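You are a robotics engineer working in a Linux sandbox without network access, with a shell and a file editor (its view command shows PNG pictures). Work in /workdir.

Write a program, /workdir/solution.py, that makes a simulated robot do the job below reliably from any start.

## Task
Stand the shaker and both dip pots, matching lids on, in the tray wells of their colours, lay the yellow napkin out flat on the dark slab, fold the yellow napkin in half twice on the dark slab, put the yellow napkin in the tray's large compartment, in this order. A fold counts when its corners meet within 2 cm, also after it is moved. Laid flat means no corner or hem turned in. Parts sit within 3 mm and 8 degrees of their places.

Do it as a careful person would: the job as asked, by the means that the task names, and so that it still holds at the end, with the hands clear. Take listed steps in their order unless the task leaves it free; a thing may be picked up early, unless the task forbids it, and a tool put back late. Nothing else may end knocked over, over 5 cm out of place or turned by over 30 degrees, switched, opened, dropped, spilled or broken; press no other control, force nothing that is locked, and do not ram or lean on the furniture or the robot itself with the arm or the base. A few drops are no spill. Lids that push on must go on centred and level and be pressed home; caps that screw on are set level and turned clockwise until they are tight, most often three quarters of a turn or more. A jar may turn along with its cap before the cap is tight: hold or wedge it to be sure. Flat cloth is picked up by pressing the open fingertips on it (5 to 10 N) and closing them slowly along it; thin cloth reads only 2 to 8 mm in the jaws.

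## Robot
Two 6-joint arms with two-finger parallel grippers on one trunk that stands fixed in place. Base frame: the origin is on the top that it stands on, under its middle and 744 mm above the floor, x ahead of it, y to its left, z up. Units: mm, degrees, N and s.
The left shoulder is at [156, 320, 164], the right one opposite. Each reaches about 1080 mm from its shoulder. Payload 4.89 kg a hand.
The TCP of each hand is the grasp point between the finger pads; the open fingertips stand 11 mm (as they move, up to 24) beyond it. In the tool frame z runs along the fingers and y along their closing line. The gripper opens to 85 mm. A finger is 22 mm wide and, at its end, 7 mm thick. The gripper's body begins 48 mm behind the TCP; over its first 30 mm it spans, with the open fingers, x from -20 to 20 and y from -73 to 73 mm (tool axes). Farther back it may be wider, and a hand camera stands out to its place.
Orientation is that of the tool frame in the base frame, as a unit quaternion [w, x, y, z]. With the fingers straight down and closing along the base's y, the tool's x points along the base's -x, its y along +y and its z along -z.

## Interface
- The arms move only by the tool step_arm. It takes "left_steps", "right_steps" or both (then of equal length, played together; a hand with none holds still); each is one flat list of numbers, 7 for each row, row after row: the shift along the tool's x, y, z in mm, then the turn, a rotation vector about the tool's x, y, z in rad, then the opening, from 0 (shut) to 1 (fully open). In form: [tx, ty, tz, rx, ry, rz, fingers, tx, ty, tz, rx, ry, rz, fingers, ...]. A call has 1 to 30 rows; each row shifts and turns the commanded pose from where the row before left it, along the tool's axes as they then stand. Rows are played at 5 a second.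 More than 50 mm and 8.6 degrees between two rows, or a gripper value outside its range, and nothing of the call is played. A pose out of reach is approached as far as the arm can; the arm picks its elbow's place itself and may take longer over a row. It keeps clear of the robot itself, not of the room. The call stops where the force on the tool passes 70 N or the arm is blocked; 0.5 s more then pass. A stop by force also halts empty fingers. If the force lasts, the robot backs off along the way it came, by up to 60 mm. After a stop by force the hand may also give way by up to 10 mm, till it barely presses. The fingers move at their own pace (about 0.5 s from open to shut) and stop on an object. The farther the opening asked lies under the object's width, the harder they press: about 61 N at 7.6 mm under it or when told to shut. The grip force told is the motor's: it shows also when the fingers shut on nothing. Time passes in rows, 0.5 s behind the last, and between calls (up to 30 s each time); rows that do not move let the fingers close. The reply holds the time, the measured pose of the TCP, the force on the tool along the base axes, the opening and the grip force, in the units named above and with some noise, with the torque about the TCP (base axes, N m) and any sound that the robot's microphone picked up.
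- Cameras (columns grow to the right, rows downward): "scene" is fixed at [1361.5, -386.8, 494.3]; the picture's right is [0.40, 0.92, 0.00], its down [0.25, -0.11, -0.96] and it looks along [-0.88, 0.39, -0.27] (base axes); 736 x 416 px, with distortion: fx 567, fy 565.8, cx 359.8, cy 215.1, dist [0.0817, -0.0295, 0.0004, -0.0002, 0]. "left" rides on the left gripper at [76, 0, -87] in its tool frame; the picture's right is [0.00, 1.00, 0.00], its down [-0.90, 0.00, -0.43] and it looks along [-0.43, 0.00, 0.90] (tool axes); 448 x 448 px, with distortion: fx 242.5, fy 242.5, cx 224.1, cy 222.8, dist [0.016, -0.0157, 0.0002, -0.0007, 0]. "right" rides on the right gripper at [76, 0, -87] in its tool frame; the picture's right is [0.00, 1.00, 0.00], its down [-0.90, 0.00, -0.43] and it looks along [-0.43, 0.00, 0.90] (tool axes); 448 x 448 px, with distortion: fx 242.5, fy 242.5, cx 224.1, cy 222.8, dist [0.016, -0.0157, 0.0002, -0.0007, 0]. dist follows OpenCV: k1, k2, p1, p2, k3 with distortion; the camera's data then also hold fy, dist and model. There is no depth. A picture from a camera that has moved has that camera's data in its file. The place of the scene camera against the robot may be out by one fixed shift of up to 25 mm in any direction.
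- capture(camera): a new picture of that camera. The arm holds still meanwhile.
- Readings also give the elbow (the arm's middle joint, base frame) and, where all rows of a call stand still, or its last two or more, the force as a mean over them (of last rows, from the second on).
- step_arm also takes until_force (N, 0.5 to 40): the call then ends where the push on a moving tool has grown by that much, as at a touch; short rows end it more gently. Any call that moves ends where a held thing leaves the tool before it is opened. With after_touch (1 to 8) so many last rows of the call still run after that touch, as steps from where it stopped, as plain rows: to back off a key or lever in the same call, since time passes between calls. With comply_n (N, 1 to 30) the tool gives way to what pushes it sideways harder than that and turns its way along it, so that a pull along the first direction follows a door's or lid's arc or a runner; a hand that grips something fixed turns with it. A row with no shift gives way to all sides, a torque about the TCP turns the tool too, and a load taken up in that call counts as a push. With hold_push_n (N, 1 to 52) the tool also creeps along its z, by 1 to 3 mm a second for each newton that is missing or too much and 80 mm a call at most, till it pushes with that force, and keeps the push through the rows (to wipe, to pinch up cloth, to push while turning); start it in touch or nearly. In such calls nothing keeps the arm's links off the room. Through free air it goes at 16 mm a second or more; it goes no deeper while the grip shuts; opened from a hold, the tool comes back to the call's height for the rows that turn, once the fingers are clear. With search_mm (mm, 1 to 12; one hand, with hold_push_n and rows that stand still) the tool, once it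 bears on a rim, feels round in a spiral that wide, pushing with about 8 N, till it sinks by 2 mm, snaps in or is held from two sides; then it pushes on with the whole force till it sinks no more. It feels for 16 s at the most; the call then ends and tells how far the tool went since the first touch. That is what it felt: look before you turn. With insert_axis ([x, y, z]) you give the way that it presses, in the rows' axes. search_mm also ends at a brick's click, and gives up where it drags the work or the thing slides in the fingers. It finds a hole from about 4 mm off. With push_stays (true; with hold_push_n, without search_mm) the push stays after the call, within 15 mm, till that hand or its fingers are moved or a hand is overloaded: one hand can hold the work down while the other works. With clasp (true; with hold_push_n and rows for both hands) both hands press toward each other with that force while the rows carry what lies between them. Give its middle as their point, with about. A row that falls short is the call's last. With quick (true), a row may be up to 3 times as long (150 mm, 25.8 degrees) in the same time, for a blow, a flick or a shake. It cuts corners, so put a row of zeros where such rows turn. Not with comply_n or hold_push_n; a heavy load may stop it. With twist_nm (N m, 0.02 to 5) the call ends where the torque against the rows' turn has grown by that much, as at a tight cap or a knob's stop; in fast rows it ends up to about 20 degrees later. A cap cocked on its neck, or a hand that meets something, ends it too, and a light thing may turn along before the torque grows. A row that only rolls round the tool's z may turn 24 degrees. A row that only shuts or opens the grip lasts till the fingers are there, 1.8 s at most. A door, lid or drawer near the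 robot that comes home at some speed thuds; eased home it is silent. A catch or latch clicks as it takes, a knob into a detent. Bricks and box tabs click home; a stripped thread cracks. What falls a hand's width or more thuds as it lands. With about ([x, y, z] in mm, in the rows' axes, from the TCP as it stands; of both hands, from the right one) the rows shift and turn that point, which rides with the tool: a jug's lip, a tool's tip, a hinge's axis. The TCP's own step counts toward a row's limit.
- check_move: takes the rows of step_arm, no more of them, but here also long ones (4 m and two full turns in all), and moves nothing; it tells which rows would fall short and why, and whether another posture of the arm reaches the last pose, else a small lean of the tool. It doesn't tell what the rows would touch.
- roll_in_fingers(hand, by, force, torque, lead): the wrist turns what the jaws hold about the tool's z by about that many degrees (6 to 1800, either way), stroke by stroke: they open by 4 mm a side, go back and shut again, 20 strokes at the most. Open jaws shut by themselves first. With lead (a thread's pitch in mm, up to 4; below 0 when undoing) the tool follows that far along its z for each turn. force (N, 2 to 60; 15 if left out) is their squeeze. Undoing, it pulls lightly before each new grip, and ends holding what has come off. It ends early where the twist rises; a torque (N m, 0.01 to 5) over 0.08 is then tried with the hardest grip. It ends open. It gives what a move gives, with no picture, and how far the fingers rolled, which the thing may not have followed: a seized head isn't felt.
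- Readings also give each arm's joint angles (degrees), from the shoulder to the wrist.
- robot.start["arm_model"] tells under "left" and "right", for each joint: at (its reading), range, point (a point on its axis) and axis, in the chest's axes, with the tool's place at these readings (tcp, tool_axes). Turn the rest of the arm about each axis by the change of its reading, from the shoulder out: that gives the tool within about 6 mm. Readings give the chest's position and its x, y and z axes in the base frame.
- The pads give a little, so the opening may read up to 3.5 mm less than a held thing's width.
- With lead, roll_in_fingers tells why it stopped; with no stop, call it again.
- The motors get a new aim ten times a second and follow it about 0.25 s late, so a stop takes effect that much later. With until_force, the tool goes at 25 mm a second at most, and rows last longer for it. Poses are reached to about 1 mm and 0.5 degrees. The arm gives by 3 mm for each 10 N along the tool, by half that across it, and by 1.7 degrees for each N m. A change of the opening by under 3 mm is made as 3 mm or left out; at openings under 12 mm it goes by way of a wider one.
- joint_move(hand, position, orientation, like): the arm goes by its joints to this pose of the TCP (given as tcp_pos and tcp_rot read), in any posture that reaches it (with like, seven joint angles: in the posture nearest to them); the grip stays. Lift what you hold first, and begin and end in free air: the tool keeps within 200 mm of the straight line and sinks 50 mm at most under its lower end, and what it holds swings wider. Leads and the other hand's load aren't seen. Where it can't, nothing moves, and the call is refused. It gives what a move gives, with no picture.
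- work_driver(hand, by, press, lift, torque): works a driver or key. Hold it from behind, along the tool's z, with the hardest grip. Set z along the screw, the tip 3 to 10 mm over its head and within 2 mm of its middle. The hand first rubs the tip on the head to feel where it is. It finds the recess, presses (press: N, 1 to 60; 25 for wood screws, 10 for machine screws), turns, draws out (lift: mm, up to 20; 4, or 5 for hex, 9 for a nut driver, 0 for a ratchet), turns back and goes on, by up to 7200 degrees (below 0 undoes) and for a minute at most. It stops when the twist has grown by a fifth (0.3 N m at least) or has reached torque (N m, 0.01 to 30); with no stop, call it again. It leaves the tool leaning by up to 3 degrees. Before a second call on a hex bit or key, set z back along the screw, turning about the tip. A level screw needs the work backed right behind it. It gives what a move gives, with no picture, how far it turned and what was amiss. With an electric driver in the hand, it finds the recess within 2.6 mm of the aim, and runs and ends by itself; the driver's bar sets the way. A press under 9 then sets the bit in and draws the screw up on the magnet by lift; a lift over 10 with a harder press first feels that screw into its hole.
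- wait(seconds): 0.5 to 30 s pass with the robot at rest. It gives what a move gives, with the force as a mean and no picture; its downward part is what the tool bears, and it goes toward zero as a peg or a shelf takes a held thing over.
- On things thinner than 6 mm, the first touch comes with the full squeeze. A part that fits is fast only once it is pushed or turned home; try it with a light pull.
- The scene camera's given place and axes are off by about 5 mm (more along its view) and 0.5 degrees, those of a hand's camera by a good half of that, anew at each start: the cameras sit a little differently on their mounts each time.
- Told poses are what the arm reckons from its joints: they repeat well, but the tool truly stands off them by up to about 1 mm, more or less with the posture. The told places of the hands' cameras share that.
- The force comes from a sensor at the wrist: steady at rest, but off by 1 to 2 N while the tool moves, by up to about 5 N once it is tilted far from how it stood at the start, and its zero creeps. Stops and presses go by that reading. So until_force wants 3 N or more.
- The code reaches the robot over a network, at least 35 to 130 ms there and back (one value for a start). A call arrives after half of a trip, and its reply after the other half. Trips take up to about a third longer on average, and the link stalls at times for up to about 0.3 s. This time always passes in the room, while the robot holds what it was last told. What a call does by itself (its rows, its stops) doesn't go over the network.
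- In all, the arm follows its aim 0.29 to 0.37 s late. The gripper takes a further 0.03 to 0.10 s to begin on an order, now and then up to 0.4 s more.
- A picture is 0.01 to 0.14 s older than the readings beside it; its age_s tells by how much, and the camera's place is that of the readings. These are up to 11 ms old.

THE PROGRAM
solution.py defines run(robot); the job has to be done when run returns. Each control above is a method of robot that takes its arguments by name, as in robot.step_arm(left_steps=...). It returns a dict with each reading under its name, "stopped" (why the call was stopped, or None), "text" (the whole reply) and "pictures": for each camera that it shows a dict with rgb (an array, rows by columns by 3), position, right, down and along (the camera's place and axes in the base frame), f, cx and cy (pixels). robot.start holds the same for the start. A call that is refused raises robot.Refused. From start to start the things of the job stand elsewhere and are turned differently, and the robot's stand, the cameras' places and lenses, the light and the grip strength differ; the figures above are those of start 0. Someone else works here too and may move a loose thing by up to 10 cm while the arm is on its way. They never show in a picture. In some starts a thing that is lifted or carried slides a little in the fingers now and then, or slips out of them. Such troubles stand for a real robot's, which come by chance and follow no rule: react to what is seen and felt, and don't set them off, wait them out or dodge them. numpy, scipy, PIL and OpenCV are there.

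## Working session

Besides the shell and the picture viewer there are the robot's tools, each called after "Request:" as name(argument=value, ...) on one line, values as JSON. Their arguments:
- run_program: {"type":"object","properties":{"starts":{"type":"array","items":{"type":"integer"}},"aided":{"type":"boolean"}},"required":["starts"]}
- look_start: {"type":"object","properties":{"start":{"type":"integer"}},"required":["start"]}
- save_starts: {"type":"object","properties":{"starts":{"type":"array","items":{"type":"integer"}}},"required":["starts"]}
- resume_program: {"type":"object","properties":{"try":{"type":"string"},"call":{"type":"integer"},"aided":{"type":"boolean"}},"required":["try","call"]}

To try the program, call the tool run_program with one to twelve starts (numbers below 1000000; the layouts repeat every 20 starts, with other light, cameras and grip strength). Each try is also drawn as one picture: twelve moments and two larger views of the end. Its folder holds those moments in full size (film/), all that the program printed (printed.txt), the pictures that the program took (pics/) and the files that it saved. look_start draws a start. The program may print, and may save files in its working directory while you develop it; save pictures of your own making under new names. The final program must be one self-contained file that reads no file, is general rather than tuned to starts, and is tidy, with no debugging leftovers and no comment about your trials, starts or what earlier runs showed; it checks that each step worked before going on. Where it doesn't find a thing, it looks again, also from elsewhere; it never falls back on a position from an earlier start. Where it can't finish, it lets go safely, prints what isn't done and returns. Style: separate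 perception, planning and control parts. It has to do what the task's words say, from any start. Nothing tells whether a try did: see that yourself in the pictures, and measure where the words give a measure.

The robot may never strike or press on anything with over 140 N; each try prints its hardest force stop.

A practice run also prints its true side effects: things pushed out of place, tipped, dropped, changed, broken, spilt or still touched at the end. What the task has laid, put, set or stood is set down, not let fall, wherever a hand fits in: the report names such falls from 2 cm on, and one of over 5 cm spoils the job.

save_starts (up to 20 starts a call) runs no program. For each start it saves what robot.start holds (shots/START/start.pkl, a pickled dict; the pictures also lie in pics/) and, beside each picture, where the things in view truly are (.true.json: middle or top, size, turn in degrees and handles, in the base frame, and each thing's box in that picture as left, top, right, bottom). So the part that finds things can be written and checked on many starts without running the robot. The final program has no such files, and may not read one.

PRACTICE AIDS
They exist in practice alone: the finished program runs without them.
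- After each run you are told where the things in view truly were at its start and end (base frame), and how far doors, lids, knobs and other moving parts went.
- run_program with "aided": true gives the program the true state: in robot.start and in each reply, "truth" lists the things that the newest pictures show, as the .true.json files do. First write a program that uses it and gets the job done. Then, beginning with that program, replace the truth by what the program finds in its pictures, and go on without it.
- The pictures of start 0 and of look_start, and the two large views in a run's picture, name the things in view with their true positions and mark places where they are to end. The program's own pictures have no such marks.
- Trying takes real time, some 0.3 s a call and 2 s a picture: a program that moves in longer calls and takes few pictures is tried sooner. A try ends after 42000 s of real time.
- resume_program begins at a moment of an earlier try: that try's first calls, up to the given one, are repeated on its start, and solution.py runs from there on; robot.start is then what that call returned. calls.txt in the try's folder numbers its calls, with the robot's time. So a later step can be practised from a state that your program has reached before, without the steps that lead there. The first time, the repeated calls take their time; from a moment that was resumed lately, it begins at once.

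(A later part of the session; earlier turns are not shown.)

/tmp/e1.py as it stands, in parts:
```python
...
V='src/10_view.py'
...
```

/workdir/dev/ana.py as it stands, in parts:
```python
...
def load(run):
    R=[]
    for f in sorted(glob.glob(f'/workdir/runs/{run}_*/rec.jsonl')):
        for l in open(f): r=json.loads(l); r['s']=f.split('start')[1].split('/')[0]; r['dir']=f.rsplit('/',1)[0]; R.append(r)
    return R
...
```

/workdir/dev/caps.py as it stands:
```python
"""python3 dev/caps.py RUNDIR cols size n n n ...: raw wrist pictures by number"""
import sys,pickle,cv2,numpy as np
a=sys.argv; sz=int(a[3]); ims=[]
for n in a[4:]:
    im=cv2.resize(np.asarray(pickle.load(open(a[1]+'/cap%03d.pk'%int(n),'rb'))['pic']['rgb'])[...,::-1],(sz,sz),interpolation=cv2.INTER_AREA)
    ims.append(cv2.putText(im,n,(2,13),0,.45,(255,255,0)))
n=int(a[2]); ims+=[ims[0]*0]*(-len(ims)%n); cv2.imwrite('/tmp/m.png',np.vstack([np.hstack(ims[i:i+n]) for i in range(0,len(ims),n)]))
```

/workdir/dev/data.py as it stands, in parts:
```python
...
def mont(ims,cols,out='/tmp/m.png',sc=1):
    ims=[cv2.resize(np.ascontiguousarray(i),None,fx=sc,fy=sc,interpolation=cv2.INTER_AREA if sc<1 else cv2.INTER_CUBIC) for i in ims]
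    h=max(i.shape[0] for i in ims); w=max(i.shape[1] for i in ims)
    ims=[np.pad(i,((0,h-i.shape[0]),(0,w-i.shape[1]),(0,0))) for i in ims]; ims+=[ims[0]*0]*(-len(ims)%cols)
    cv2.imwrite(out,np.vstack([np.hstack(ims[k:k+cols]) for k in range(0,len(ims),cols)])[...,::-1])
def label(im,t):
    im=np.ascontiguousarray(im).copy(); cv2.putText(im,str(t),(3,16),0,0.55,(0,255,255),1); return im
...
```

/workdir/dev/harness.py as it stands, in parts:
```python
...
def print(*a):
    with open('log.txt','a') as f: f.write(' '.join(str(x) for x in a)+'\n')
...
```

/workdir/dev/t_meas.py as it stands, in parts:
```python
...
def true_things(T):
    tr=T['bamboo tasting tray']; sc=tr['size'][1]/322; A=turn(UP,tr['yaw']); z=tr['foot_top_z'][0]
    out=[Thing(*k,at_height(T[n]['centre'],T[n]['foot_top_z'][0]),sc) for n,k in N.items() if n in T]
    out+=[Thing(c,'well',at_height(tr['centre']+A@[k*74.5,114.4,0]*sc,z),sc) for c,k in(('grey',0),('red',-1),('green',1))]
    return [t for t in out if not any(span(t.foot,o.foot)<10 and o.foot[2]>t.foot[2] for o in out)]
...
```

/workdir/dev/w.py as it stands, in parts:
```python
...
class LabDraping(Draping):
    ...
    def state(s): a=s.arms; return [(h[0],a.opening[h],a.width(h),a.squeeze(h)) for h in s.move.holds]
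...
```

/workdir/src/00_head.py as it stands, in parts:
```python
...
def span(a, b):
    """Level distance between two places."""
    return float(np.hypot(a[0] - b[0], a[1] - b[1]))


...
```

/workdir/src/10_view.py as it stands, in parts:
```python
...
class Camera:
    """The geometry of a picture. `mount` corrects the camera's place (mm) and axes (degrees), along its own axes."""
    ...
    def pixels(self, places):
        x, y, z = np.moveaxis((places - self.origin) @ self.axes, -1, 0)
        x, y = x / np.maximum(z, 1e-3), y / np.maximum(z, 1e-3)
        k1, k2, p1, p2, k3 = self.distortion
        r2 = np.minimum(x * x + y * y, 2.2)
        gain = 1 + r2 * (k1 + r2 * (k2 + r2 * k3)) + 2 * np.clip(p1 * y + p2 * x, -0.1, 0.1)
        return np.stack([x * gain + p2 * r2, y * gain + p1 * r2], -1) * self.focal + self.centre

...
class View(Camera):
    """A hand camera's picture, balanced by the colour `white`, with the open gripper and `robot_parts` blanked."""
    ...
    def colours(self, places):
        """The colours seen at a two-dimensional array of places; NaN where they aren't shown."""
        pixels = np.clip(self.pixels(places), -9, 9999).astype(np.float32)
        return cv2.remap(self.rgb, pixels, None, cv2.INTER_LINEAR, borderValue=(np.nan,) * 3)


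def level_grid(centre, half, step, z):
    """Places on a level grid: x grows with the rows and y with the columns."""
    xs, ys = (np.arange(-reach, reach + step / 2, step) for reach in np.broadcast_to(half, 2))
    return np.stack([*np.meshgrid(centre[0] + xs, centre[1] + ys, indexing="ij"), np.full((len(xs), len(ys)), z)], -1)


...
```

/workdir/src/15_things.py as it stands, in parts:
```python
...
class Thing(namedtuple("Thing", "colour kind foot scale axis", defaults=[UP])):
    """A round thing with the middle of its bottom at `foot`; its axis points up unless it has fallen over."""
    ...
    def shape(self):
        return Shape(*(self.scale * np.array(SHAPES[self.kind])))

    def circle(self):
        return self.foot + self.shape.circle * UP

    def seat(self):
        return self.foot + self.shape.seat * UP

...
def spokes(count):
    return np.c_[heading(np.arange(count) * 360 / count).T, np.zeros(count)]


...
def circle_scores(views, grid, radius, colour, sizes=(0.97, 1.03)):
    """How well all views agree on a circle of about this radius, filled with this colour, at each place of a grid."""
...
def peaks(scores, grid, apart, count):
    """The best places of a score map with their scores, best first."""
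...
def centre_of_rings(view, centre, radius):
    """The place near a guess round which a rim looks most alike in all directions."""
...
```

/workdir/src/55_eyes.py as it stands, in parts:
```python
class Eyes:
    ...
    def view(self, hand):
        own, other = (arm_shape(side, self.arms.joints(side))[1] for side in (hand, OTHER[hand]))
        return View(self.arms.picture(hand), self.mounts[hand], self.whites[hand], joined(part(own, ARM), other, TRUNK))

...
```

```bash
cd /workdir; python3 dev/caps.py runs/041_start2718 3 448 23 24 30; sed -n 1,302p src/15_things.py
```

```text
# ======================================================================================
# Perception: the tray and the round things
# ======================================================================================

# Each round thing is known by one level circle on it: the shaker's cap, a pot's rim, a lid's edge, a well's ring.
# These are the proportions of the set; its size is measured on the tray. `seat` is the height at which
# what goes into or onto it comes to stand, `tips` and `width` tell where the fingers hold it.
Shape = namedtuple("Shape", "radius circle height girth seat tips width")
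SHAPES = {
    "shaker": Shape(radius=17.4, circle=56.5, height=58.5, girth=24.5, seat=0.0, tips=46.0, width=35.0),
    "pot": Shape(radius=27.3, circle=40.5, height=41.0, girth=27.3, seat=35.5, tips=19.0, width=54.6),
    "lid": Shape(radius=27.3, circle=8.5, height=26.5, girth=27.3, seat=0.0, tips=16.0, width=15.0),
    "well": Shape(radius=29.8, circle=12.5, height=15.0, girth=29.8, seat=6.0, tips=0.0, width=0.0),
}
WELL_COLOURS = ("red", "grey", "green")
WELL_PITCH, WELLS_TO_COMPARTMENT, COMPARTMENT_HALF = 74.5, 158.0, 110.0

Tray = namedtuple("Tray", "wells compartment scale")


class Thing(namedtuple("Thing", "colour kind foot scale axis", defaults=[UP])):
    """A round thing with the middle of its bottom at `foot`; its axis points up unless it has fallen over."""

    @property
    def key(self):
        return self.colour, self.kind

    @property
    def shape(self):
        return Shape(*(self.scale * np.array(SHAPES[self.kind])))

    def circle(self):
        return self.foot + self.shape.circle * UP

    def seat(self):
        return self.foot + self.shape.seat * UP

    def middle(self):
        return self.foot + self.shape.height / 2 * self.axis

    def stood_on(self, foot):
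        return self._replace(foot=foot, axis=UP)

    def righted(self):
        """The thing turned upright about the place where fingers hold it."""
        return self.stood_on(self.foot + self.shape.tips * (self.axis - UP))


def spokes(count):
    return np.c_[heading(np.arange(count) * 360 / count).T, np.zeros(count)]


def roundness(colours, radii):
    """For each cell and radius (in cells): how much of a circle round it shows as an edge, and how much is in view."""
    tones = cv2.GaussianBlur(tone(colours), (3, 3), 0.7)
    dx, dy = np.gradient(tones, axis=(0, 1))
    power = (dx * dx + dy * dy).sum(-1) + 0.002
    edges = [np.nan_to_num(field.sum(-1) / power) for field in (dx * dx - dy * dy, 2 * dx * dy)]
    reach = int(max(radii)) + 3
    x, y = np.mgrid[-reach:reach + 1, -reach:reach + 1]
    doubled, found = 2 * np.arctan2(y, x), []
    for radius in radii:
        ring = np.exp(-((np.hypot(x, y) - radius) / 0.8) ** 2)
        ring /= ring.sum()
        found.append(cv2.filter2D(edges[0], -1, ring * np.cos(doubled)) + cv2.filter2D(edges[1], -1, ring * np.sin(doubled)))
    return np.array(found), cv2.filter2D(np.isfinite(power).astype(np.float32), -1, ring)


def disc(radius):
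    return np.uint8(np.hypot(*np.mgrid[-int(radius):int(radius) + 1, -int(radius):int(radius) + 1]) <= radius)


def disc_mean(values, radius):
    return cv2.filter2D(np.nan_to_num(values).astype(np.float32), -1, disc(radius) / disc(radius).sum())


def circle_scores(views, grid, radius, colour, sizes=(0.97, 1.03)):
    """How well all views agree on a circle of about this radius, filled with this colour, at each place of a grid."""
    cell = grid[1, 0, 0] - grid[0, 0, 0]
    total, weight = 0.0, 0.35
    for view in views:
        colours = view.colours(grid)
        rounds, shown = roundness(colours, radius / cell * np.array(sizes))
        filled = ramp(disc_mean(tint(colours, colour), 0.9 * radius / cell), 0.15, 0.7)
        total, weight = total + (0.15 * shown + 0.85 * rounds) * filled, weight + shown
    return (total / weight).max(0)


def dark_body_scores(views, grid, radius):
    """How surely the slanted views show a dark body standing on each place of a grid."""
    total, weight = 0.1, 0.2
    for view in views:
        sight = view.origin - grid
        colours = view.colours(grid + 0.8 * radius * (UP + unit(sight * [1, 1, 0])))
        light = colours.mean(-1)
        trust = ramp(np.hypot(sight[..., 0], sight[..., 1]) / sight[..., 2], 0.15, 0.4) * np.isfinite(light)
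        dark = ramp(light / np.nanpercentile(view.rgb, 90), 0.7, 0.45) * tint(colours, "grey")
        total, weight = total + trust * np.nan_to_num(dark), weight + trust
    return total / weight


def peaks(scores, grid, apart, count):
    """The best places of a score map with their scores, best first."""
    scores, found = scores.copy(), []
    for _ in range(count):
        cell = np.unravel_index(scores.argmax(), scores.shape)
        found.append((grid[cell], scores[cell]))
        scores[np.linalg.norm(grid - grid[cell], axis=-1) < apart] = -1
    return found


def centre_of_rings(view, centre, radius):
    """The place near a guess round which a rim looks most alike in all directions."""
    rim = (np.arange(0.8 * radius, 1.13 * radius, 0.5)[:, None, None] * spokes(60)).reshape(-1, 3)
    for reach, step in ((4.8, 0.8), (0.8, 0.2)):
        centres = level_grid(centre, reach, step, centre[2]).reshape(-1, 3)
        tones = tone(view.colours(centres[:, None] + rim)).reshape(len(centres), -1, 60, 3)
        steps = np.nan_to_num(tones[:, 2:] - tones[:, :-2])
        steps /= np.linalg.norm(steps, axis=-1, keepdims=True) + 0.3
        centre = centres[(steps.mean(2) ** 2).sum((1, 2)).argmax()]
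    return centre


def likely_things(views, grid, barred, colour, kind, scale):
    """Where on a grid a thing may stand, the likeliest place first. `barred` marks the cells where it can't."""
    shape = Thing(colour, kind, None, scale).shape
    scores = circle_scores(views, grid + shape.circle * UP, shape.radius, colour)
    if kind == "shaker":
        scores += circle_scores(views, grid + 6 * UP, shape.girth, colour)
        scores *= dark_body_scores(views, grid, shape.girth) / 2
    return [Thing(colour, kind, place, scale) for place, score in peaks(scores * ~barred, grid, 40, 3) if score > 0.25]


def measure_thing(view, thing, reach=14.0):
    """The thing as a close view from above shows it, within `reach` of where it is thought to be; None if it isn't there."""
    grid = level_grid(thing.foot, reach + 45, 1.2, thing.circle()[2])
    near = np.linalg.norm(grid - thing.circle(), axis=-1) < reach
    (centre, score), = peaks(circle_scores([view], grid, thing.shape.radius, thing.colour, (0.96, 1.0, 1.04)) * near, grid, 1, 1)
    centre = centre_of_rings(view, centre, thing.shape.radius)
    if score < 0.42 or thing.kind not in ("shaker", kind_by_rim(view, centre, thing.shape.radius, thing.colour)):
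        return None
    return thing._replace(foot=at_height(centre, thing.foot[2]))


def sits_level(view, lid):
    """Whether a lid's knob stands over its middle; the more slanted the view, the less it can tell."""
    top, sight = lid.foot + (lid.shape.height - 1) * UP, unit(view.origin - lid.foot)
    return span(centre_of_rings(view, top, lid.shape.width / 2), top) < max(1.3, 14 * span(sight, UP))


def kind_by_rim(view, centre, radius, colour):
    """A well has a wooden ring; a pot's rim has its colour and is lighter than its inside; a lid is all alike."""
    inner, rim = np.nan_to_num(view.colours(centre + radius * np.array([0.7, 0.93])[:, None, None] * spokes(36))) + 1
    if tint(rim, "wood").mean() > tint(rim, colour).mean():
        return "well"
    if tint(rim, colour).mean() < 0.4:
        return None
    return "pot" if np.median(inner.max(-1) / rim.max(-1)) < 0.85 else "lid"


def find_tray(views, grid, pattern, kinds):
    """The tray, known by the `kinds` of things on top at its outer wells and by the wooden floor beside them."""
    level = grid[0, 0, 2]
    wood = np.nan_to_num(np.fmax.reduce([tint(view.colours(grid), "wood") for view in views]))

    def places_of(colour):
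        scores = [circle_scores(views, grid + (top.circle()[2] - level) * UP,
                                top.shape.radius * (0.85 if top.kind == "well" else 1.0), colour, (0.92, 1.0, 1.08))
                  for top in pile_at(pattern, colour) if top.kind in kinds]
        return peaks(np.max(scores, axis=0), grid, 30, 5)

    best, least = None, 0.3
    for (red, red_score), (green, green_score), side in itertools.product(places_of("red"), places_of("green"), (-90, 90)):
        tray = tray_from_wells(red, green, side)
        floor = np.vstack([tray.compartment._replace(half=half).outline(5)[0] for half in (40, 90)])
        cells = (floor - grid[0, 0])[:, :2] / (grid[1, 0, 0] - grid[0, 0, 0])
        score = min(red_score, green_score) * ndimage.map_coordinates(wood, cells.T, order=1).mean()
        if 0.85 < tray.scale < 1.18 and score > least:
            best, least = tray, score
    return best


def tray_from_wells(red, green, side):
    """The tray whose outer wells stand at these places, with the compartment to one side (degrees) of their row."""
    scale, middle, yaw = span(red, green) / (2 * WELL_PITCH), (red + green) / 2, bearing(green - red) + side
    wells = {colour: Thing(colour, "well", foot, scale) for colour, foot in zip(WELL_COLOURS, (red, middle, green))}
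    centre = wells["grey"].seat() + at_height(heading(yaw), 0) * WELLS_TO_COMPARTMENT * scale
    return Tray(wells, Square(centre, yaw, COMPARTMENT_HALF * scale), scale)


def in_place(tray, key):
    """A thing as it stands in its place in the tray."""
    colour, kind = key
    return Thing(colour, kind, holder_of(tray, key).seat(), tray.scale)


def holder_of(tray, key):
    """The well that a thing goes into, or the pot that a lid goes onto."""
    colour, kind = key
    return in_place(tray, (colour, "pot")) if kind == "lid" else tray.wells[colour]


def pile_at(tray, colour):
    """An outer well with all that belongs in it, from the top down."""
    return [in_place(tray, (colour, "lid")), in_place(tray, (colour, "pot")), tray.wells[colour]]


def measure_tray(view, tray):
    """The tray as a close view of its wells shows it; None if they aren't there."""
    tops = [first(measure_thing(view, thing) for thing in pile_at(tray, colour)) for colour in ("red", "green")]
    if not all(tops):
        return None
    red, green = (at_height(top.foot, tray.wells["grey"].foot[2]) for top in tops)
    return tray_from_wells(red, green, 90 * np.sign(wrap(tray.compartment.yaw - bearing(green - red))))


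class Site:
    """What is known of the table and the things on it."""

    CELL = 2.5

    def __init__(self):
        self.level = 0.0
        self.slab = None
        self.brink = None
        self.wall = None
        self.bare = None  # for each cell of the grid, how far the bare table reaches round it
        self.tray = None
        self.things = {}
        self.seated = []
        self.astray = set()  # things that may have fallen: they haven't been seen to stand since they were last sought or gripped

    def grid(self):
        """The part of the table's level that the arms can work on."""
        return level_grid((250, 0), (430, 760), self.CELL, self.level)

    def ground(self, place):
        """The place on the table, or on the tray's floor, under a place."""
        compartment = self.tray.compartment
        return at_height(place, compartment.centre[2] if compartment.beyond(place) < 0 else self.level)

    def over_table(self, places):
        """How far places lie over the table, or beyond its front edge."""
        beyond = (places - self.slab.centre) @ self.slab.axes()[:, 0] - self.brink if self.brink else -np.inf
        over = places[..., 2] - self.level
        return np.where(np.minimum(over, beyond) > 0, np.hypot(over, beyond), np.maximum(over, beyond))

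    def over_background(self, places):
        """How far places lie from the space behind the table and to its right, where furniture may stand."""
        if self.slab is None:
            return np.maximum(places[..., 2] - 280, places[..., 0] + 130)
        ahead, left, up = np.moveaxis((places - self.slab.centre) @ self.slab.axes(), -1, 0)
        return np.maximum(up - 280, np.minimum(ahead + 2.15 * self.slab.half, left + 3.2 * self.slab.half))

    def hazard(self, places):
        """How bad it is if a thing falls onto places: not at all on the bare table, most near its edge."""
        cells = np.moveaxis(places[..., :2] - self.grid()[0, 0, :2], -1, 0) / self.CELL
        to_brink = self.brink - (places - self.slab.centre) @ self.slab.axes()[:, 0]
        return 4 * ramp(ndimage.map_coordinates(self.bare, cells, order=1), 50, 20) + 6 * ramp(to_brink, 90, 40) + 20 * (to_brink < 20)

    def on_tray(self, places):
        compartment = self.tray.compartment
        wells = compartment._replace(centre=(compartment.centre + self.tray.wells["grey"].foot) / 2)
        return np.minimum(compartment.beyond(places), wells.beyond(places) - 10) < 14

    def tray_rims(self):
        """The tray's walls as capsules."""
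        centre, half = at_height(self.tray.compartment.centre, self.level + 12), self.tray.compartment.half + 7
        to_wells = at_height(self.tray.wells["grey"].foot - centre, 0)
        across = half * np.cross(UP, unit(to_wells))
        bars = [centre - half * unit(to_wells), centre + half * unit(to_wells), centre + 1.27 * to_wells]
        return capsules([*((bar - across, bar + across, 8) for bar in bars),
                         *((bars[0] + side, bars[2] + side, 8) for side in (across, -across))])

    def obstacles(self, *apart_from):
        """The things as capsules, leaving out some of them and what these stand on."""
        things = [thing for thing in self.things.values()
                  if all(thing.key != other.key and span(thing.foot, other.foot) > 15 for other in apart_from)]
        return capsules([(thing.foot, thing.foot + (thing.shape.height - 0.7 * thing.shape.girth) * UP, thing.shape.girth)
                         for thing in things]) if things else None

    def free_room(self, places, wells=True):
        """How far places on the table lie from the robot's feet, the things and perhaps the wells."""
        things = [*self.things.values(), *(self.tray.wells.values() if wells else ())]
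        discs = [(np.zeros(2), 50), *((SHOULDER * mirror, 75) for mirror in MIRROR.values()),
                 *((thing.foot, thing.shape.girth) for thing in things)]
        return np.min([np.linalg.norm(places[..., :2] - centre[:2], axis=-1) - radius for centre, radius in discs], axis=0)


def bare_reach(views, grid):
    """For each cell of a grid, how far it is to the nearest thing on the table. Each view hides other parts of the table."""
    bare = np.nan_to_num(np.fmax.reduce([tint(view.colours(grid), "grey") for view in views])) > 0.5
    return (grid[1, 0, 0] - grid[0, 0, 0]) * ndimage.distance_transform_edt(ndimage.binary_closing(bare))


def bare_spots(view, site):
    """Places on the slab with nothing near them, the freest first."""
    grid = level_grid(site.slab.centre, 1.45 * site.slab.half, 4.0, site.level)
    room = np.min([bare_reach([view], grid), 25 - site.slab.beyond(grid), site.free_room(grid)], axis=0)
    return [place for place, free in peaks(room, grid, 70, 5) if free > 45]
```

View /tmp/m.png

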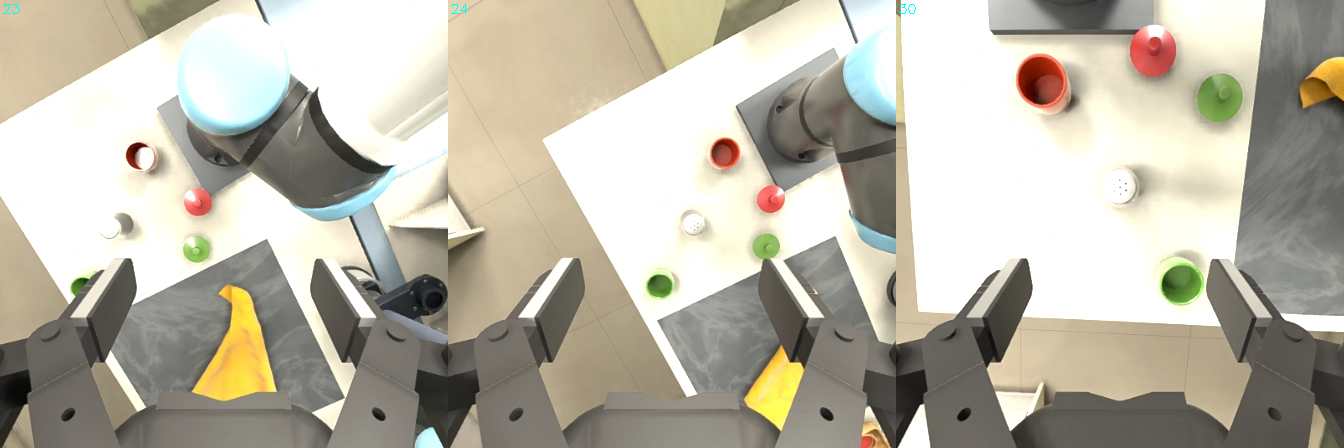

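```bash
cd /workdir; ls dev; ls runs | sed 's/_start.*//' | uniq -c | tr '\n' ' '; du -sh runs; grep -n "^def tone" -A8 src/10_view.py; grep -n "^def tint" -A22 src/10_view.py; sed -n '/^class View/,/^def tone/p' src/10_view.py | head -60; cat dev/w.py | head -60
```

```text
a.png
an10.py
an11.py
an12.py
an13.py
an14.py
an15.py
an16.py
an17.py
an18.py
an19.py
an2.py
an20.py
an21.py
an22.py
an3.py
an4.py
an5.py
an6.py
an7.py
an8.py
an9.py
ana.py
b.png
base.py
cal.pk
caps.py
cl.py
clog.sh
data.py
drop.py
e1.py
e10.py
e11.py
e12.py
e13.py
e2.py
e20.py
e21.py
e22.py
e3.py
e30.py
e31.py
e32.py
e33.py
e34.py
e35.py
e36.py
e37.py
e38.py
e39.py
e4.py
e40.py
e41.py
e42.py
e43.py
e44.py
e45.py
e46.py
e47.py
e48.py
e5.py
e6.py
e7.py
e_mock.py
ed.py
fin.sh
harness.py
hg.py
kin.py
lay.py
lids.pk
log.sh
lying.py
m0.png
m1.png
m_lying.py
m_rigid.py
mk.sh
mock.py
mont.py
mt.sh
naps.py
naps2.py
old
outl.py
outl2.py
p1.py
pole.py
raw.py
rg.sh
st_meas.py
sum.sh
summ.py
t_cal.py
t_cal2.py
t_col.py
t_drape.py
t_edge.py
t_f2.py
t_f3.py
t_flat.py
t_flat2.py
t_flat3.py
t_knob.py
t_knob2.py
t_knob3.py
t_map.py
t_meas.py
t_meas2.py
t_mid.py
t_nap.py
t_plan.py
t_sm.py
t_stray.py
t_stray2.py
t_stray3.py
t_things.py
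t_tray.py
t_tu2.py
t_turn.py
t_why.py
t_x.py
td.sh
undef.py
w.py
wp.py
wr.py
wrists.py
x.py
y.py
z.py
      1 002       1 003       1 004       4 005      12 006       6 007       1 008       4 009       6 010      12 011      12 012       4 013       1 014       1 015       1 016       1 017      12 018       3 019       1 020      12 021       8 022      10 023      10 024      10 025      12 026      12 027      12 028      12 029      12 030      12 031      12 032      12 033      12 034      12 035       1 036      12 037      11 038      12 039      12 040      12 041 15G	runs
64:def tone(colours):
65-    """Colours on a scale on which a step doesn't depend on the light."""
66-    return np.log(colours + 8.0)
67-
68-
69-def tint(colours, name):
70-    """How surely (0 to 1) colours are of the named kind."""
71-    tones = tone(colours)
72-    warm, gold = tones[..., 0] - tones[..., 1], tones[..., 1] - tones[..., 2]
69:def tint(colours, name):
70-    """How surely (0 to 1) colours are of the named kind."""
71-    tones = tone(colours)
72-    warm, gold = tones[..., 0] - tones[..., 1], tones[..., 1] - tones[..., 2]
73-    red = ramp(warm - np.interp(gold, (0, 0.4, 1.4), (0, 0.32, 0.62)), 0.08, 0.25)
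74-    if name == "red":
75-        return red
76-    if name == "green":
77-        return ramp(-warm, 0.05, 0.15) * ramp(gold, 0.03, 0.16)
78-    if name == "grey":
79-        return ramp(np.hypot(warm, gold), 0.3, 0.15)
80-    return ramp(gold, 0.12, 0.25) * ramp(warm, 0.0, 0.06) * (1 - red)
81-
82-
83-def edge_points(view, places, outward, reach, brighter_outside=False):
84-    """The sharpest step in colour along each line through `places`, and how strong it is."""
85-    pixel = view.pixel_size(places.mean(0))
86-    offsets = np.arange(-reach - 2 * pixel, reach + 2 * pixel, pixel / 4)
87-    seen = view.colours(places[:, None] + outward[:, None] * offsets[:, None]) + 8.0
88-    slopes = ndimage.gaussian_filter1d(seen, 3, axis=1, order=1, mode="nearest") / seen.mean(1, keepdims=True)
89-    steps = np.nan_to_num(slopes.mean(-1) if brighter_outside else np.linalg.norm(slopes, axis=-1))[:, 8:-8]
90-    best = steps.argmax(1)
91-    return places + outward * offsets[8 + best, None], 4 * steps.max(1) * (best > 0) * (best < steps.shape[1] - 1)
class View(Camera):
    """A hand camera's picture, balanced by the colour `white`, with the open gripper and `robot_parts` blanked."""

    def __init__(self, picture, mount=(0.0,) * 6, white=1.0, robot_parts=None):
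        super().__init__(picture, mount)
        self.rgb = (np.asarray(picture["rgb"]) / white).astype(np.float32)
        pixels = np.stack(np.indices(self.rgb.shape[:2])[::-1], -1)
        x, y = np.moveaxis((pixels - self.centre) / self.focal, -1, 0)
        self.rgb[y > np.interp(abs(x), [0.27, 0.3, 0.55, 0.8], [0.58, 0.1, 0.1, 0.3])] = np.nan
        if robot_parts is not None:
            coarse = pixels[2::4, 2::4]
            ends = self.on_level(coarse, 50.0)
            gaps = gap(capsules([(self.origin + 0 * ends, ends, 3)]), robot_parts).reshape(coarse.shape[:2])
            self.rgb[cv2.resize(gaps, self.rgb.shape[1::-1]) < 0] = np.nan

    def colours(self, places):
        """The colours seen at a two-dimensional array of places; NaN where they aren't shown."""
        pixels = np.clip(self.pixels(places), -9, 9999).astype(np.float32)
        return cv2.remap(self.rgb, pixels, None, cv2.INTER_LINEAR, borderValue=(np.nan,) * 3)


def level_grid(centre, half, step, z):
    """Places on a level grid: x grows with the rows and y with the columns."""
    xs, ys = (np.arange(-reach, reach + step / 2, step) for reach in np.broadcast_to(half, 2))
    return np.stack([*np.meshgrid(centre[0] + xs, centre[1] + ys, indexing="ij"), np.full((len(xs), len(ys)), z)], -1)


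def tone(colours):
import json
MOCK='MOCK' in os.environ
def record(**k):
    with open('rec.jsonl','a') as f: f.write(json.dumps(k,default=lambda a:np.round(a,1).tolist())+'\n')
def corners(robot):
    if MOCK: return np.array(robot.truth['dark slab']['top'])+[[160,-160,0],[160,160,0],[-160,160,0],[-160,-160,0.]]
    return np.array(robot.truth['yellow napkin']['own_corners'],float)
class Stop(Exception): pass
class LabDraping(Draping):
    def run(s,d,done):
        s.move=d; s.rec.update(kind=type(d).__name__,grasp=d.grasp._asdict(),lay=d.lay._asdict(),leans=d.leans,holds=d.holds,pinches=[],W=[]); r=Draping.run(s,d,done); s.rec['held']=r; return r
    def state(s): a=s.arms; return [(h[0],a.opening[h],a.width(h),a.squeeze(h)) for h in s.move.holds]
    def snap(s,name):
        a=s.arms
        for c in list(s.move.holds)[:1+(name=='r')]: a.picture(c); print('tag',a.robot.npic,'w%s%s'%(name,TAG(s.rec)))
        s.rec['C'+name]=corners(a.robot); s.rec['P'+name]=[a.pose(h).pos+23.7*a.pose(h).rot[:,2] for h in s.move.holds]; s.rec['F'+name]=[a.force(h) for h in s.move.holds]
    def pinch(s,g,hands,press): Draping.pinch(s,g,hands,press); s.rec['pinches'].append(s.state())
    def scoop(s,m): r=Draping.scoop(s,m); s.rec['pinches'].append(s.state()); s.snap('r'); return r
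    def follow(s,st,step,**k): Draping.follow(s,st,step,**k); s.rec['W'].append(s.state())
    def carry(s,m):
        r=Draping.carry(s,m)
        if r and m.grasp.lean: s.snap('d')
        return r
    def slide(s,m): r=Draping.slide(s,m); s.snap('d'); return r
def TAG(rec): return 'sh' if rec.get('kind')=='Flatten' else 'st' if rec.get('kind')=='Trail' else 's' if rec.get('kind')=='Spread' else ('sl','sm','a','b')[rec['stage']] if rec.get('kind')=='Slide' else ('s','f1','f2','in')[rec['stage']]
class LabFolding(Folding):
    LOOKS=11
    def __init__(s,eyes,D=LabDraping):
        Folding.__init__(s,eyes); s.r=eyes.arms.robot; s.draping=D(eyes.arms); s.draping.rec={'stage':0}; s.var={}; s.n=0
    def inspect(s):
        rec=s.draping.rec; tag=TAG(rec); was=s.stage
        if MOCK and s.n: s.eyes.see_napkin=lambda *a:s.fake(tag); s.eyes.check_tray=lambda:0
        nap=Folding.inspect(s); s.n+=1; note(s.r,tag,nap); t=s.r.truth['yellow napkin']
        record(**dict(rec,tag=tag,C1=corners(s.r),Q=nap.corners(),box=nap.box(s.site.slab.yaw),area=nap.area,open=t['lies_open'],top=t['top_z']-s.site.level,pic=s.r.npic,t=s.r.last['time'],var=s.var,side=s.side,slab=s.site.slab,brink=s.site.brink,comp=s.site.tray.compartment,creases=s.creases,outline=nap.outline[::2]),judged=s.stage)
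        s.after(was,s.stage,nap); s.draping.rec={'stage':s.stage,'C0':corners(s.r)}; return nap
    def fake(s,tag):
        l,w={'s':(160,140),'sh':(160,160),'sl':(160,140),'sm':(160,160),'f1':(80,160),'a':(160,80),'st':(100,120)}.get(tag,(80,80)); P=np.array([[l,-w],[l,w],[-l,w],[-l,-w],[l,-w]])@turn(UP,s.site.slab.yaw)[:2,:2].T+s.place[:2]
        return Napkin(np.vstack([np.linspace(a,b,int(span(a,b)),endpoint=False) for a,b in zip(P,P[1:])]))
    def after(s,was,st,nap):
        if s.n>s.LOOKS: raise Stop
        if st==s.var.get('reset') and not hasattr(s,'did'): s.did=1; s.stage=0
def prepare(robot,rigid=False):
    if MOCK:
        T=robot.truth; sl=T['dark slab']; S=np.array(sl['top'],float); site=Site(); site.level=S[2]; site.slab=Square(S,sl['yaw']+90,210); n=site.slab.axes()[:,1]; site.wall=(n,n@S+636); site.brink=233.
        tr=T['bamboo tasting tray']; sc=tr['size'][1]/322; A=turn(UP,tr['yaw']); site.tray=tray_from_wells(*[at_height(tr['centre'],S[2])+A@[k*74.5,114.4,0]*sc for k in(-1,1)],-90); site.bare=99.*~site.on_tray(site.grid()); return Eyes(Arms(robot,Planner(site)))
    eyes=start_eyes(robot)
    if rigid: print('left',Setting(eyes).run()); report_rigid(robot)
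    else: eyes.THINGS=(); eyes.take_stock()
    return eyes
```

```bash
cd /workdir; cat dev/t_meas2.py | head -40; cat dev/base.py dev/data.py | head -50; df -h . | tail -1; sed -n 1,60p dev/harness.py
```

```text
from t_meas import *
ims=[]
for d in sys.argv[1:]:
    s,C,view=state(d,G); T={}; o=[]; log=open(d+'/log.txt').read()
    for c in C:
        T.update(c['truth'])
        if 'bamboo tasting tray' not in T or c['n']<21: continue
        h=c['cam']; R=Rotation.from_quat(np.roll(c['read'][h+'_tcp_rot'],-1)).as_matrix(); cam=Camera(c['pic']); sight=R@unit([max(R[2,0]/R[2,2],-.22),0,1])
        t=min(true_things(T),key=lambda t:np.linalg.norm(np.cross(t.foot-cam.origin,sight)))
        if np.linalg.norm(np.cross(t.foot-cam.origin,sight))>30 or abs(R[2,0]/R[2,2]+.306)<.01 or np.linalg.norm(t.foot-cam.origin)>420: continue
        v=view(c); grid=level_grid(t.foot,59,1.2,t.circle()[2]); near=np.linalg.norm(grid-t.circle(),axis=-1)<14
        (c0,score),=peaks(circle_scores([v],grid,t.shape.radius,t.colour,[1.0])*near,grid,1,1); r=t.shape.radius; ce=centre_of_rings(v,c0,r); like=0
        inner,rim=np.nan_to_num(v.colours(ce+r*np.array([0.7,0.93])[:,None,None]*spokes(36)).max(-1),nan=1.0)+1
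        u=unit(R[:2,0]); e=(ce-t.circle())[:2]; o.append('%s%s%.1f,%.1f'%(h[0],t.kind[0].upper(),e@u,e@R[:2,1]))
        bad=re.search(r'cap%03d \w+\n(  #.* (step|wait) .*\n)*.*isn.t where'%c['n'],log)
        if bad or not measure_thing(v,t) or np.hypot(*e)>2.8:
            o[-1]+='(%s %d sc%.2f li%.2f ho%.2f)'%('BAD' if bad else '',c['n'],score,like,np.median(inner/rim)); im=np.nan_to_num(v.colours(level_grid(t.foot,40,0.4,t.circle()[2]))); ims.append(label((np.clip(im/255,0,1)**.8*255).astype(np.uint8),d[-3:]+' %d'%c['n']))
    print(d[-3:],'dz%.1f'%(s.centre[2]-T['dark slab']['top'][2]),*o)
mont(ims,8)
import numpy as np, cv2, time, pickle
from scipy.spatial.transform import Rotation as Rot

def quat_to_R(q): return Rot.from_quat([q[1],q[2],q[3],q[0]]).as_matrix()
R_DOWN=np.diag([-1.,1,-1])
def toolR(yaw=0,tilt=0,roll=0):
    return Rot.from_euler('z',yaw,degrees=True).as_matrix()@R_DOWN@Rot.from_euler('y',tilt,degrees=True).as_matrix()@Rot.from_euler('x',roll,degrees=True).as_matrix()
class Bot:
    def __init__(s,robot):
        s.r=robot; s.last=robot.start; s.cmd={}; s.open={}; s.n=0
        for h in('left','right'):
            s.sync(h); s.open[h]=min(1.0,robot.start[h+'_width']/85) if robot.start[h+'_grip_force']<5 else 0.0
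    def pos(s,h): return np.array(s.last[h+'_tcp_pos'],float)
    def rot(s,h): return quat_to_R(s.last[h+'_tcp_rot'])
    def sync(s,h): s.cmd[h]=(s.pos(h),s.rot(h))
    def rows(s,h,poses):
        p,R=s.cmd[h]; out=[]
        for q,Q,o in poses:
            out+=list(R.T@(q-p))+list(Rot.from_matrix(R.T@Q).as_rotvec())+[o]
            p,R=q,Q
        return [float(v) for v in out]
    def play(s,paths,**kw):
        n=len(next(iter(paths.values())))
        for i in range(0,n,30):
            a={h+'_steps':s.rows(h,P[i:i+30]) for h,P in paths.items()}
            s.last=s.r.step_arm(**a,**kw)
            for h,P in paths.items():
                q,Q,o=P[i:i+30][-1]; s.cmd[h]=(q,Q); s.open[h]=o
            if s.last['stopped'] or kw:
                for h in paths: s.sync(h)
            if s.last['stopped']:
                print('STOP',s.last['stopped']); break
        return s.last
    def line(s,goals,step=45,astep=8,**kw):
        G={}
        for h,g in goals.items():
            g=list(g)+[None]*(3-len(g))
            p,R=s.cmd[h]
            G[h]=(p if g[0] is None else np.array(g[0],float),R if g[1] is None else g[1],s.open[h] if g[2] is None else g[2])
        n=1
        for h,(q,Q,o) in G.items():
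            p,R=s.cmd[h]
            n=max(n,int(np.ceil(np.linalg.norm(q-p)/step)),int(np.ceil(np.degrees(Rot.from_matrix(R.T@Q).magnitude())/astep)))
        paths={}
        for h,(q,Q,o) in G.items():
            p,R=s.cmd[h]; rv=Rot.from_matrix(R.T@Q).as_rotvec()
            paths[h]=[(p+(q-p)*t,R@Rot.from_rotvec(rv*t).as_matrix(),o) for t in np.arange(1,n+1)/n]
        return s.play(paths,**kw)
    def go(s,h,p=None,R=None,o=None,**kw): return s.line({h:(p,R,o)},**kw)
    def cap(s,c,name=None):
/dev/vda        252G   19G   63G  24% /

# ---------------- dev harness ----------------
import os, pickle, time, traceback, builtins
def print(*a):
    with open('log.txt','a') as f: f.write(' '.join(str(x) for x in a)+'\n')
def startno(): return int(os.getcwd().split('start')[-1].split('_')[0]) if 'start' in os.getcwd() else 0
def runno(): return int(os.path.basename(os.getcwd()).split('_')[0])
def things(r):
    t=r.get('truth') or []
    return {x['name']:x for x in (t if isinstance(t,list) else t['things'])}
class Proxy:
    def __init__(s,r):
        s._r=r; s.start=r.start; s.Refused=r.Refused; s.n=0; s.truth=things(r.start); s.npic=0; s.last=r.start
    def __getattr__(s,name):
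        f=getattr(s._r,name)
        def call(**kw):
            r=f(**kw); s.n+=1
            if name=='check_move':
                if 'every row' not in r['text']: print('   check',r['text'][:200])
                return r
            s.truth.update(things(r)); s.fresh=things(r)
            if name=='capture':
                s.npic+=1
                pickle.dump({'pic':r['pictures'][kw['camera']],'truth':things(r),'cam':kw['camera'],'read':{k:v for k,v in s.last.items() if k not in('pictures','truth','text')}},open('cap%03d.pk'%s.npic,'wb'))
                print('  #%d cap%03d %s'%(s.n,s.npic,kw['camera']))
            else:
                s.last=r
                hs=[h for h in HANDS if h+'_steps' in kw] or HANDS
                print('  #%d t%.1f'%(s.n,r['time']),name[:4],*['%s %s F%s w%.1f g%.0f'%(h[0].upper(),r[h+'_tcp_pos'],r[h+'_ft_force'],r[h+'_width'],r[h+'_grip_force'])+(' m%.1f'%r[h+'_mean force'][2] if name=='wait' and h+'_mean force' in r else '') for h in hs],(r['stopped'] or '')[:110], r.get('sound') or '')
            return r
        return call
def save(n,im): cv2.imwrite(n+'.png',im[...,::-1])
def run(robot):
    t0=time.time()
    try: main(Proxy(robot))
    except Exception:
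        print(traceback.format_exc()); builtins.print('EXC',traceback.format_exc()[-300:])
    print('real',round(time.time()-t0))
def report_rigid(robot):
    T=robot.truth
    if 'bamboo tasting tray' not in T: return
    tr=T['bamboo tasting tray']; sc=tr['size'][1]/322; A=turn(UP,tr['yaw']); z=tr['foot_top_z'][0]
    print('RIGID',*['%.1f/z%d/t%d'%(span(T[n]['centre'],T[n[:-4]]['centre'] if 'lid' in n else tr['centre']+A@[k*74.5,114.4,0]*sc),T[n]['foot_top_z'][0]-z,T[n]['tilt']) for n,k in(('pepper shaker',0),('salsa pot',-1),('guacamole pot',1),('salsa pot lid',-1),('guacamole pot lid',1)) if n in T])
def start_eyes(robot):
    eyes=Eyes(Arms(robot,Planner(Site()))); eyes.find_bearings(); pickle.dump((tuple(eyes.site.slab),eyes.mounts,eyes.whites),open('eyes.pk','wb')); return eyes
def nap_truth(robot):
    t=robot.truth['yellow napkin']; C=np.array(t['own_corners']); D=sorted(int(np.linalg.norm(C[i]-C[j])) for i in range(4) for j in range(i))
    return t,C,D
def note(robot,tag,nap):
    t,C,D=nap_truth(robot); Q=nap.corners(); print('tag',robot.npic,tag)
    print('>',tag,'open',t['lies_open'],'top',round(t['top_z']-C[:,2].min()),'D',[d for d in D if d<100] or D[:4],'vis',[int(span(a,b)) for a,b in zip(Q,np.roll(Q,1,0))],[int(-nap.depth(q)) for q in Q],round(nap.area**.5))
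    return t,C,D
```

```bash
cd /workdir; cat dev/t_meas.py | head -30; cat dev/cl.py | head -30; cat dev/mont.py | head -12; grep -n "^def state" -A12 dev/*.py | head -30
```

```text
import sys; sys.path.insert(0,'dev')
from data import *
G=src(); globals().update({k:v for k,v in G.items() if k[0]!='_'})
N={'pepper shaker':('grey','shaker'),'salsa pot':('red','pot'),'guacamole pot':('green','pot'),'salsa pot lid':('red','lid'),'guacamole pot lid':('green','lid')}
def true_things(T):
    tr=T['bamboo tasting tray']; sc=tr['size'][1]/322; A=turn(UP,tr['yaw']); z=tr['foot_top_z'][0]
    out=[Thing(*k,at_height(T[n]['centre'],T[n]['foot_top_z'][0]),sc) for n,k in N.items() if n in T]
    out+=[Thing(c,'well',at_height(tr['centre']+A@[k*74.5,114.4,0]*sc,z),sc) for c,k in(('grey',0),('red',-1),('green',1))]
    return [t for t in out if not any(span(t.foot,o.foot)<10 and o.foot[2]>t.foot[2] for o in out)]
if __name__=='__main__':
  for d in sys.argv[1:]:
    s,C,view=state(d,G); T={}; print(d,s)
    for c in C:
        T.update(c['truth'])
        if 'bamboo tasting tray' not in T: continue
        cam=Camera(c['pic'])
        for t in true_things(T):
            px=cam.pixels(t.circle())
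            if abs(px[0]-224)<12 and 150<px[1]<215 and np.linalg.norm(cam.origin-t.circle())<400:
                v=view(c); grid=level_grid(t.foot,59,1.2,t.circle()[2]); near=np.linalg.norm(grid-t.circle(),axis=-1)<14
                (ce,score),=peaks(circle_scores([v],grid,t.shape.radius,t.colour,[1.0])*near,grid,1,1); r=t.shape.radius; ce,share=centre_of_rings(v,ce,r)
                inner,rim=np.nan_to_num(v.colours(ce+r*np.array([0.7,0.93])[:,None,None]*spokes(36)).max(-1),nan=1.0)+1
                ray=ce-v.origin; u=unit(ray[:2]); e=(ce-t.circle())[:2]
                print(c['n'],c['cam'][0],*t.key,'obl %.2f sc %.2f sh %.2f r %.3f hol %.2f  e %.1f %.1f'%(np.hypot(*ray[:2])/-ray[2],score,share,r/t.shape.radius,np.median(inner/rim),e@u,e@left_of(u)),'' if measure_thing(v,t) else 'FAIL')
# cloth experiment helpers
def project(pic,P):
    d=np.asarray(P,float)-pic['position']
    z=d@pic['along']; x=d@pic['right']/z; y=d@pic['down']/z
    k1,k2,p1,p2,k3=pic['dist']; r2=np.minimum(x*x+y*y,2.2); g=1+k1*r2+k2*r2*r2
    u=x*g+2*p1*x*y+p2*(r2+2*x*x); v=y*g+p1*(r2+2*y*y)+2*p2*x*y
    return np.stack([np.where(z>1,u*pic['f']+pic['cx'],-1e4),np.where(z>1,v*pic['fy']+pic['cy'],-1e4)],-1)
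def ortho(pic,c,z,half=240,res=1.0):
    a=np.arange(-half,half,res)
    X,Y=np.meshgrid(c[0]+a,c[1]+a,indexing='ij')
    uv=project(pic,np.stack([X,Y,np.full_like(X,z)],-1)).astype(np.float32)
    return cv2.remap(np.asarray(pic['rgb']),uv[...,0],uv[...,1],cv2.INTER_LINEAR)
class X:
    def __init__(s,robot,S=None):
        s.r=robot; s.a=Arms(robot)
        t=robot.truth.get('dark slab'); s.S=np.array(t['top'] if S is None else S,float); s.z=s.S[2]
    def park(s,h): return Pose(np.array([420,400*(1 if h=='left' else -1),300.]),tool_rot(0))
    def top(s,name):
        a=s.a
        a.move({h:shifted(a.aim[h],[0,0,max(0,120-a.aim[h].pos[2])]) for h in HANDS})
        a.move({'left':(s.park('left'),85),'right':(Pose(np.array([s.S[0]+60,s.S[1],380]),tool_rot(0,20)),85)})
        pic=a.picture('right'); im=ortho(pic,s.S,s.z); t=s.r.truth['yellow napkin']; C=np.array(t['own_corners'])
        s.im=im.copy()
        for c in C: cv2.circle(im,(int(c[1]-s.S[1]+240),int(c[0]-s.S[0]+240)),3,(255,0,0),1)
        save(name,im); print(name,C.tolist(),'top',t['top_z'],'open',t['lies_open'],{k:v for k,v in t.items() if k not in('name','centre','corners','own_corners','top_z','lies_open','box')})
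        return C[:,:2]
    def mask(s):
        im=cv2.GaussianBlur(s.im,(0,0),1).astype(float); y=((im[...,0]+im[...,1])/2-im[...,2])/(im.sum(-1)/3+10)
        lab,n=ndimage.label(y>0.45); return ndimage.binary_fill_holes(lab==1+np.argmax(np.bincount(lab[80:-80,80:-80].ravel())[1:]))
    def contour(s):
import sys,pickle,numpy as np,cv2
from PIL import Image
def load(f):
    if f.endswith('.pkl'):
        d=pickle.load(open(f,'rb')); d=d.get('pictures',None) and list(d['pictures'].values())[0] or d
        return np.array(d['rgb'])
    return np.array(Image.open(f).convert('RGB'))
out,cols,sc=sys.argv[1],int(sys.argv[2]),float(sys.argv[3])
ims=[load(f) for f in sys.argv[4:]]
ims=[cv2.resize(i,None,fx=sc,fy=sc,interpolation=cv2.INTER_CUBIC if sc>1 else cv2.INTER_AREA) for i in ims]
h=max(i.shape[0] for i in ims); w=max(i.shape[1] for i in ims)
W=np.zeros((h*((len(ims)+cols-1)//cols),w*cols,3),np.uint8)
dev/data.py:32:def state(d,G):
dev/data.py-33-    """slab, mounts, whites of a run (from eyes.pk or recomputed), and the caps with views"""
dev/data.py-34-    C=caps(d)
dev/data.py-35-    if os.path.exists(d+'/eyes.pk'): s,m,W=pickle.load(open(d+'/eyes.pk','rb')); s=G['Square'](*s)
dev/data.py-36-    else:
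dev/data.py-37-        P=[(c['cam'],c['pic']) for c in C[1:9]]; s,m=G['calibrate'](P,G['find_slab'](G['View'](C[0]['pic'])))
dev/data.py-38-        W={h:G['table_white']([G['View'](p,m[h]) for k,p in P if k==h],s) for h in m}; pickle.dump((tuple(s),m,W),open(d+'/eyes.pk','wb'))
dev/data.py-39-    def view(c):
dev/data.py-40-        h=c['cam']; L={k:G['arm_shape'](k,np.delete(c['read'][k+'_joint angles'],2))[1] for k in m}
dev/data.py-41-        return G['View'](c['pic'],m[h],W[h],G['joined'](G['part'](L[h],G['ARM']),L[G['OTHER'][h]],G['TRUNK']))
dev/data.py-42-    return s,C,view
```

```bash
cd /workdir; cat > dev/t_shk.py <<'E'
from t_meas import *
out=[]
for d in sorted(glob.glob('runs/0*')):
    if not os.path.exists(d+'/eyes.pk') or int(d[5:8])<18: continue
    try: s,C,view=state(d,G)
    except Exception as e: print(d,e); continue
    T={}
    for c in C:
        T.update(c['truth'])
        if 'bamboo tasting tray' not in T: continue
        cam=Camera(c['pic'])
        for t in true_things(T):
            if t.colour!='grey' or (t.kind=='shaker' and ('pepper shaker' not in c['truth'] or T['pepper shaker']['tilt']>3)): continue
            ray=t.circle()-cam.origin; px=cam.pixels(t.circle())
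            if abs(px[0]-224)<40 and 100<px[1]<300 and np.linalg.norm(ray)<330 and np.hypot(*ray[:2])/-ray[2]<.33 and c['read'][c['cam']+'_width']>80:
                out.append((d,c['n'],tuple(t),c['pic'],view(c).__dict__))
pickle.dump([(d,n,t,{k:(v.astype(np.float16) if k=='rgb' else v) for k,v in V.items()}) for d,n,t,p,V in out],open('/tmp/shk.pk','wb')); print(len(out),sum(t[2][1]=='shaker' for t in out))
E
time python3 dev/t_shk.py
```

```text
bash: 19414 Killed                     python3 dev/t_shk.py

real	2m6.368s
user	1m4.209s
sys	0m15.451s
```

```bash
cd /workdir; free -g | head -2; cat > dev/t_shk.py <<'E'
from t_meas import *
f=open('/tmp/shk.pk','wb'); n=0
for d in sorted(glob.glob('runs/0*')):
    if not os.path.exists(d+'/eyes.pk') or int(d[5:8])<18: continue
    try: s,C,view=state(d,G)
    except Exception as e: print(d,e); continue
    T={}; cnt={'shaker':0,'well':0}
    for c in C:
        T.update(c['truth'])
        if 'bamboo tasting tray' not in T: continue
        cam=Camera(c['pic'])
        for t in true_things(T):
            if t.colour!='grey' or (t.kind=='shaker' and ('pepper shaker' not in c['truth'] or T['pepper shaker']['tilt']>3)): continue
            ray=t.circle()-cam.origin; px=cam.pixels(t.circle())
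            if abs(px[0]-224)<40 and 100<px[1]<300 and np.linalg.norm(ray)<330 and np.hypot(*ray[:2])/-ray[2]<.33 and c['read'][c['cam']+'_width']>80 and cnt[t.kind]<(6 if t.kind=='shaker' else 3):
                cnt[t.kind]+=1; n+=1; pickle.dump((d,c['n'],tuple(t),{k:(v.astype(np.float16) if k=='rgb' else v) for k,v in view(c).__dict__.items()}),f)
print(n)
E
time python3 dev/t_shk.py; ls -la /tmp/shk.pk
```

```text
               total        used        free      shared  buff/cache   available
Mem:               3           0           3           0           0           3
767
-rw-r--r-- 1 agent agent 924231166 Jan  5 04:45 /tmp/shk.pk
real	1m16.862s
user	0m47.806s
sys	0m8.887s
```

```bash
cd /workdir; cat > dev/t_shk2.py <<'E'
from t_meas import *
def items():
    f=open('/tmp/shk.pk','rb')
    while 1:
        try: d,n,t,V=pickle.load(f)
        except EOFError: return
        v=View.__new__(View); v.__dict__.update(V); v.rgb=v.rgb.astype(np.float32); t=Thing(*t)
        yield d[5:8]+'/'+d.split('start')[1]+':%d'%n,t.kind=='shaker',t if t.kind=='shaker' else Thing('grey','shaker',t.seat(),t.scale),v
if __name__=='__main__':
    R=[]
    for name,real,t,v in items():
        grid=level_grid(t.foot,59,1.2,t.circle()[2]); near=np.linalg.norm(grid-t.circle(),axis=-1)<14; r=t.shape.radius
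        (c0,score),=peaks(circle_scores([v],grid,r,'grey',(.96,1,1.04))*near,grid,1,1); ce=centre_of_rings(v,c0,r)
        inner=v.colours(ce+r*np.linspace(.1,.75,10)[:,None,None]*spokes(36)).mean(-1); light=np.nanmedian(inner)/np.nanpercentile(v.rgb[::4,::4],90)
        R.append((name,real,score,span(ce,t.foot),light,np.nan_to_num(v.colours(level_grid(t.foot,30,0.5,t.circle()[2])))))
    pickle.dump(R,open('/tmp/shk2.pk','wb'))
    for real in(1,0):
        A=np.array([r[2:5] for r in R if r[1]==real]); print(real,len(A)); print(np.nanpercentile(A,[0,1,2,5,25,50,75,95,99,100],axis=0).round(2).T)
    S=[r for r in R if r[1]]; W=[r for r in R if not r[1]]
    L=sorted(S,key=lambda r:r[2])[:20]+sorted(S,key=lambda r:r[4])[:20]+sorted(S,key=lambda r:-r[3])[:10]+sorted(W,key=lambda r:-r[2])[:10]
    mont([label((np.clip(r[5]/255,0,1)**.8*255).astype(np.uint8),'%.2f %.1f %.2f'%r[2:5]) for r in L],10)
    print([r[0] for r in L[:10]],[r[0] for r in L[40:50]])
E
time python3 dev/t_shk2.py; grep -n "^def mont" -A6 dev/data.py
```

```text
1 499
[[0.35 0.45 0.5  0.53 0.62 0.66 0.7  0.72 0.72 0.72]
 [0.   0.2  0.2  0.28 0.82 1.17 1.56 2.43 3.   5.64]
 [0.41 0.46 0.49 0.55 0.65 0.72 0.83 0.99 1.14 1.28]]
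0 268
[[ 0.6   0.66  0.67  0.67  0.68  0.69  0.7   0.71  0.71  0.71]
 [ 0.    0.2   0.2   0.32  0.82  1.22  1.71  2.52  3.3  17.28]
 [ 0.19  0.2   0.2   0.21  0.26  0.28  0.31  0.34  0.35  0.37]]
['041/2718:109', '041/2718:47', '041/2718:83', '041/2718:30', '041/2718:94', '041/2718:69', '035/1846:22', '035/1680:71', '039/2400:61', '033/1262:21'] ['035/1846:24', '021/306:24', '021/310:23', '035/1846:34', '035/1794:20', '032/1022:23', '019/10:47', '019/10:55', '041/2701:65', '041/2713:57']
10:def mont(ims,cols,out='/tmp/m.png',sc=1):
11-    ims=[cv2.resize(np.ascontiguousarray(i),None,fx=sc,fy=sc,interpolation=cv2.INTER_AREA if sc<1 else cv2.INTER_CUBIC) for i in ims]
12-    h=max(i.shape[0] for i in ims); w=max(i.shape[1] for i in ims)
13-    ims=[np.pad(i,((0,h-i.shape[0]),(0,w-i.shape[1]),(0,0))) for i in ims]; ims+=[ims[0]*0]*(-len(ims)%cols)
14-    cv2.imwrite(out,np.vstack([np.hstack(ims[k:k+cols]) for k in range(0,len(ims),cols)])[...,::-1])
15-def label(im,t):
16-    im=np.ascontiguousarray(im).copy(); cv2.putText(im,str(t),(3,16),0,0.55,(0,255,255),1); return im
real	0m29.130s
user	0m22.679s
sys	0m4.819s
```

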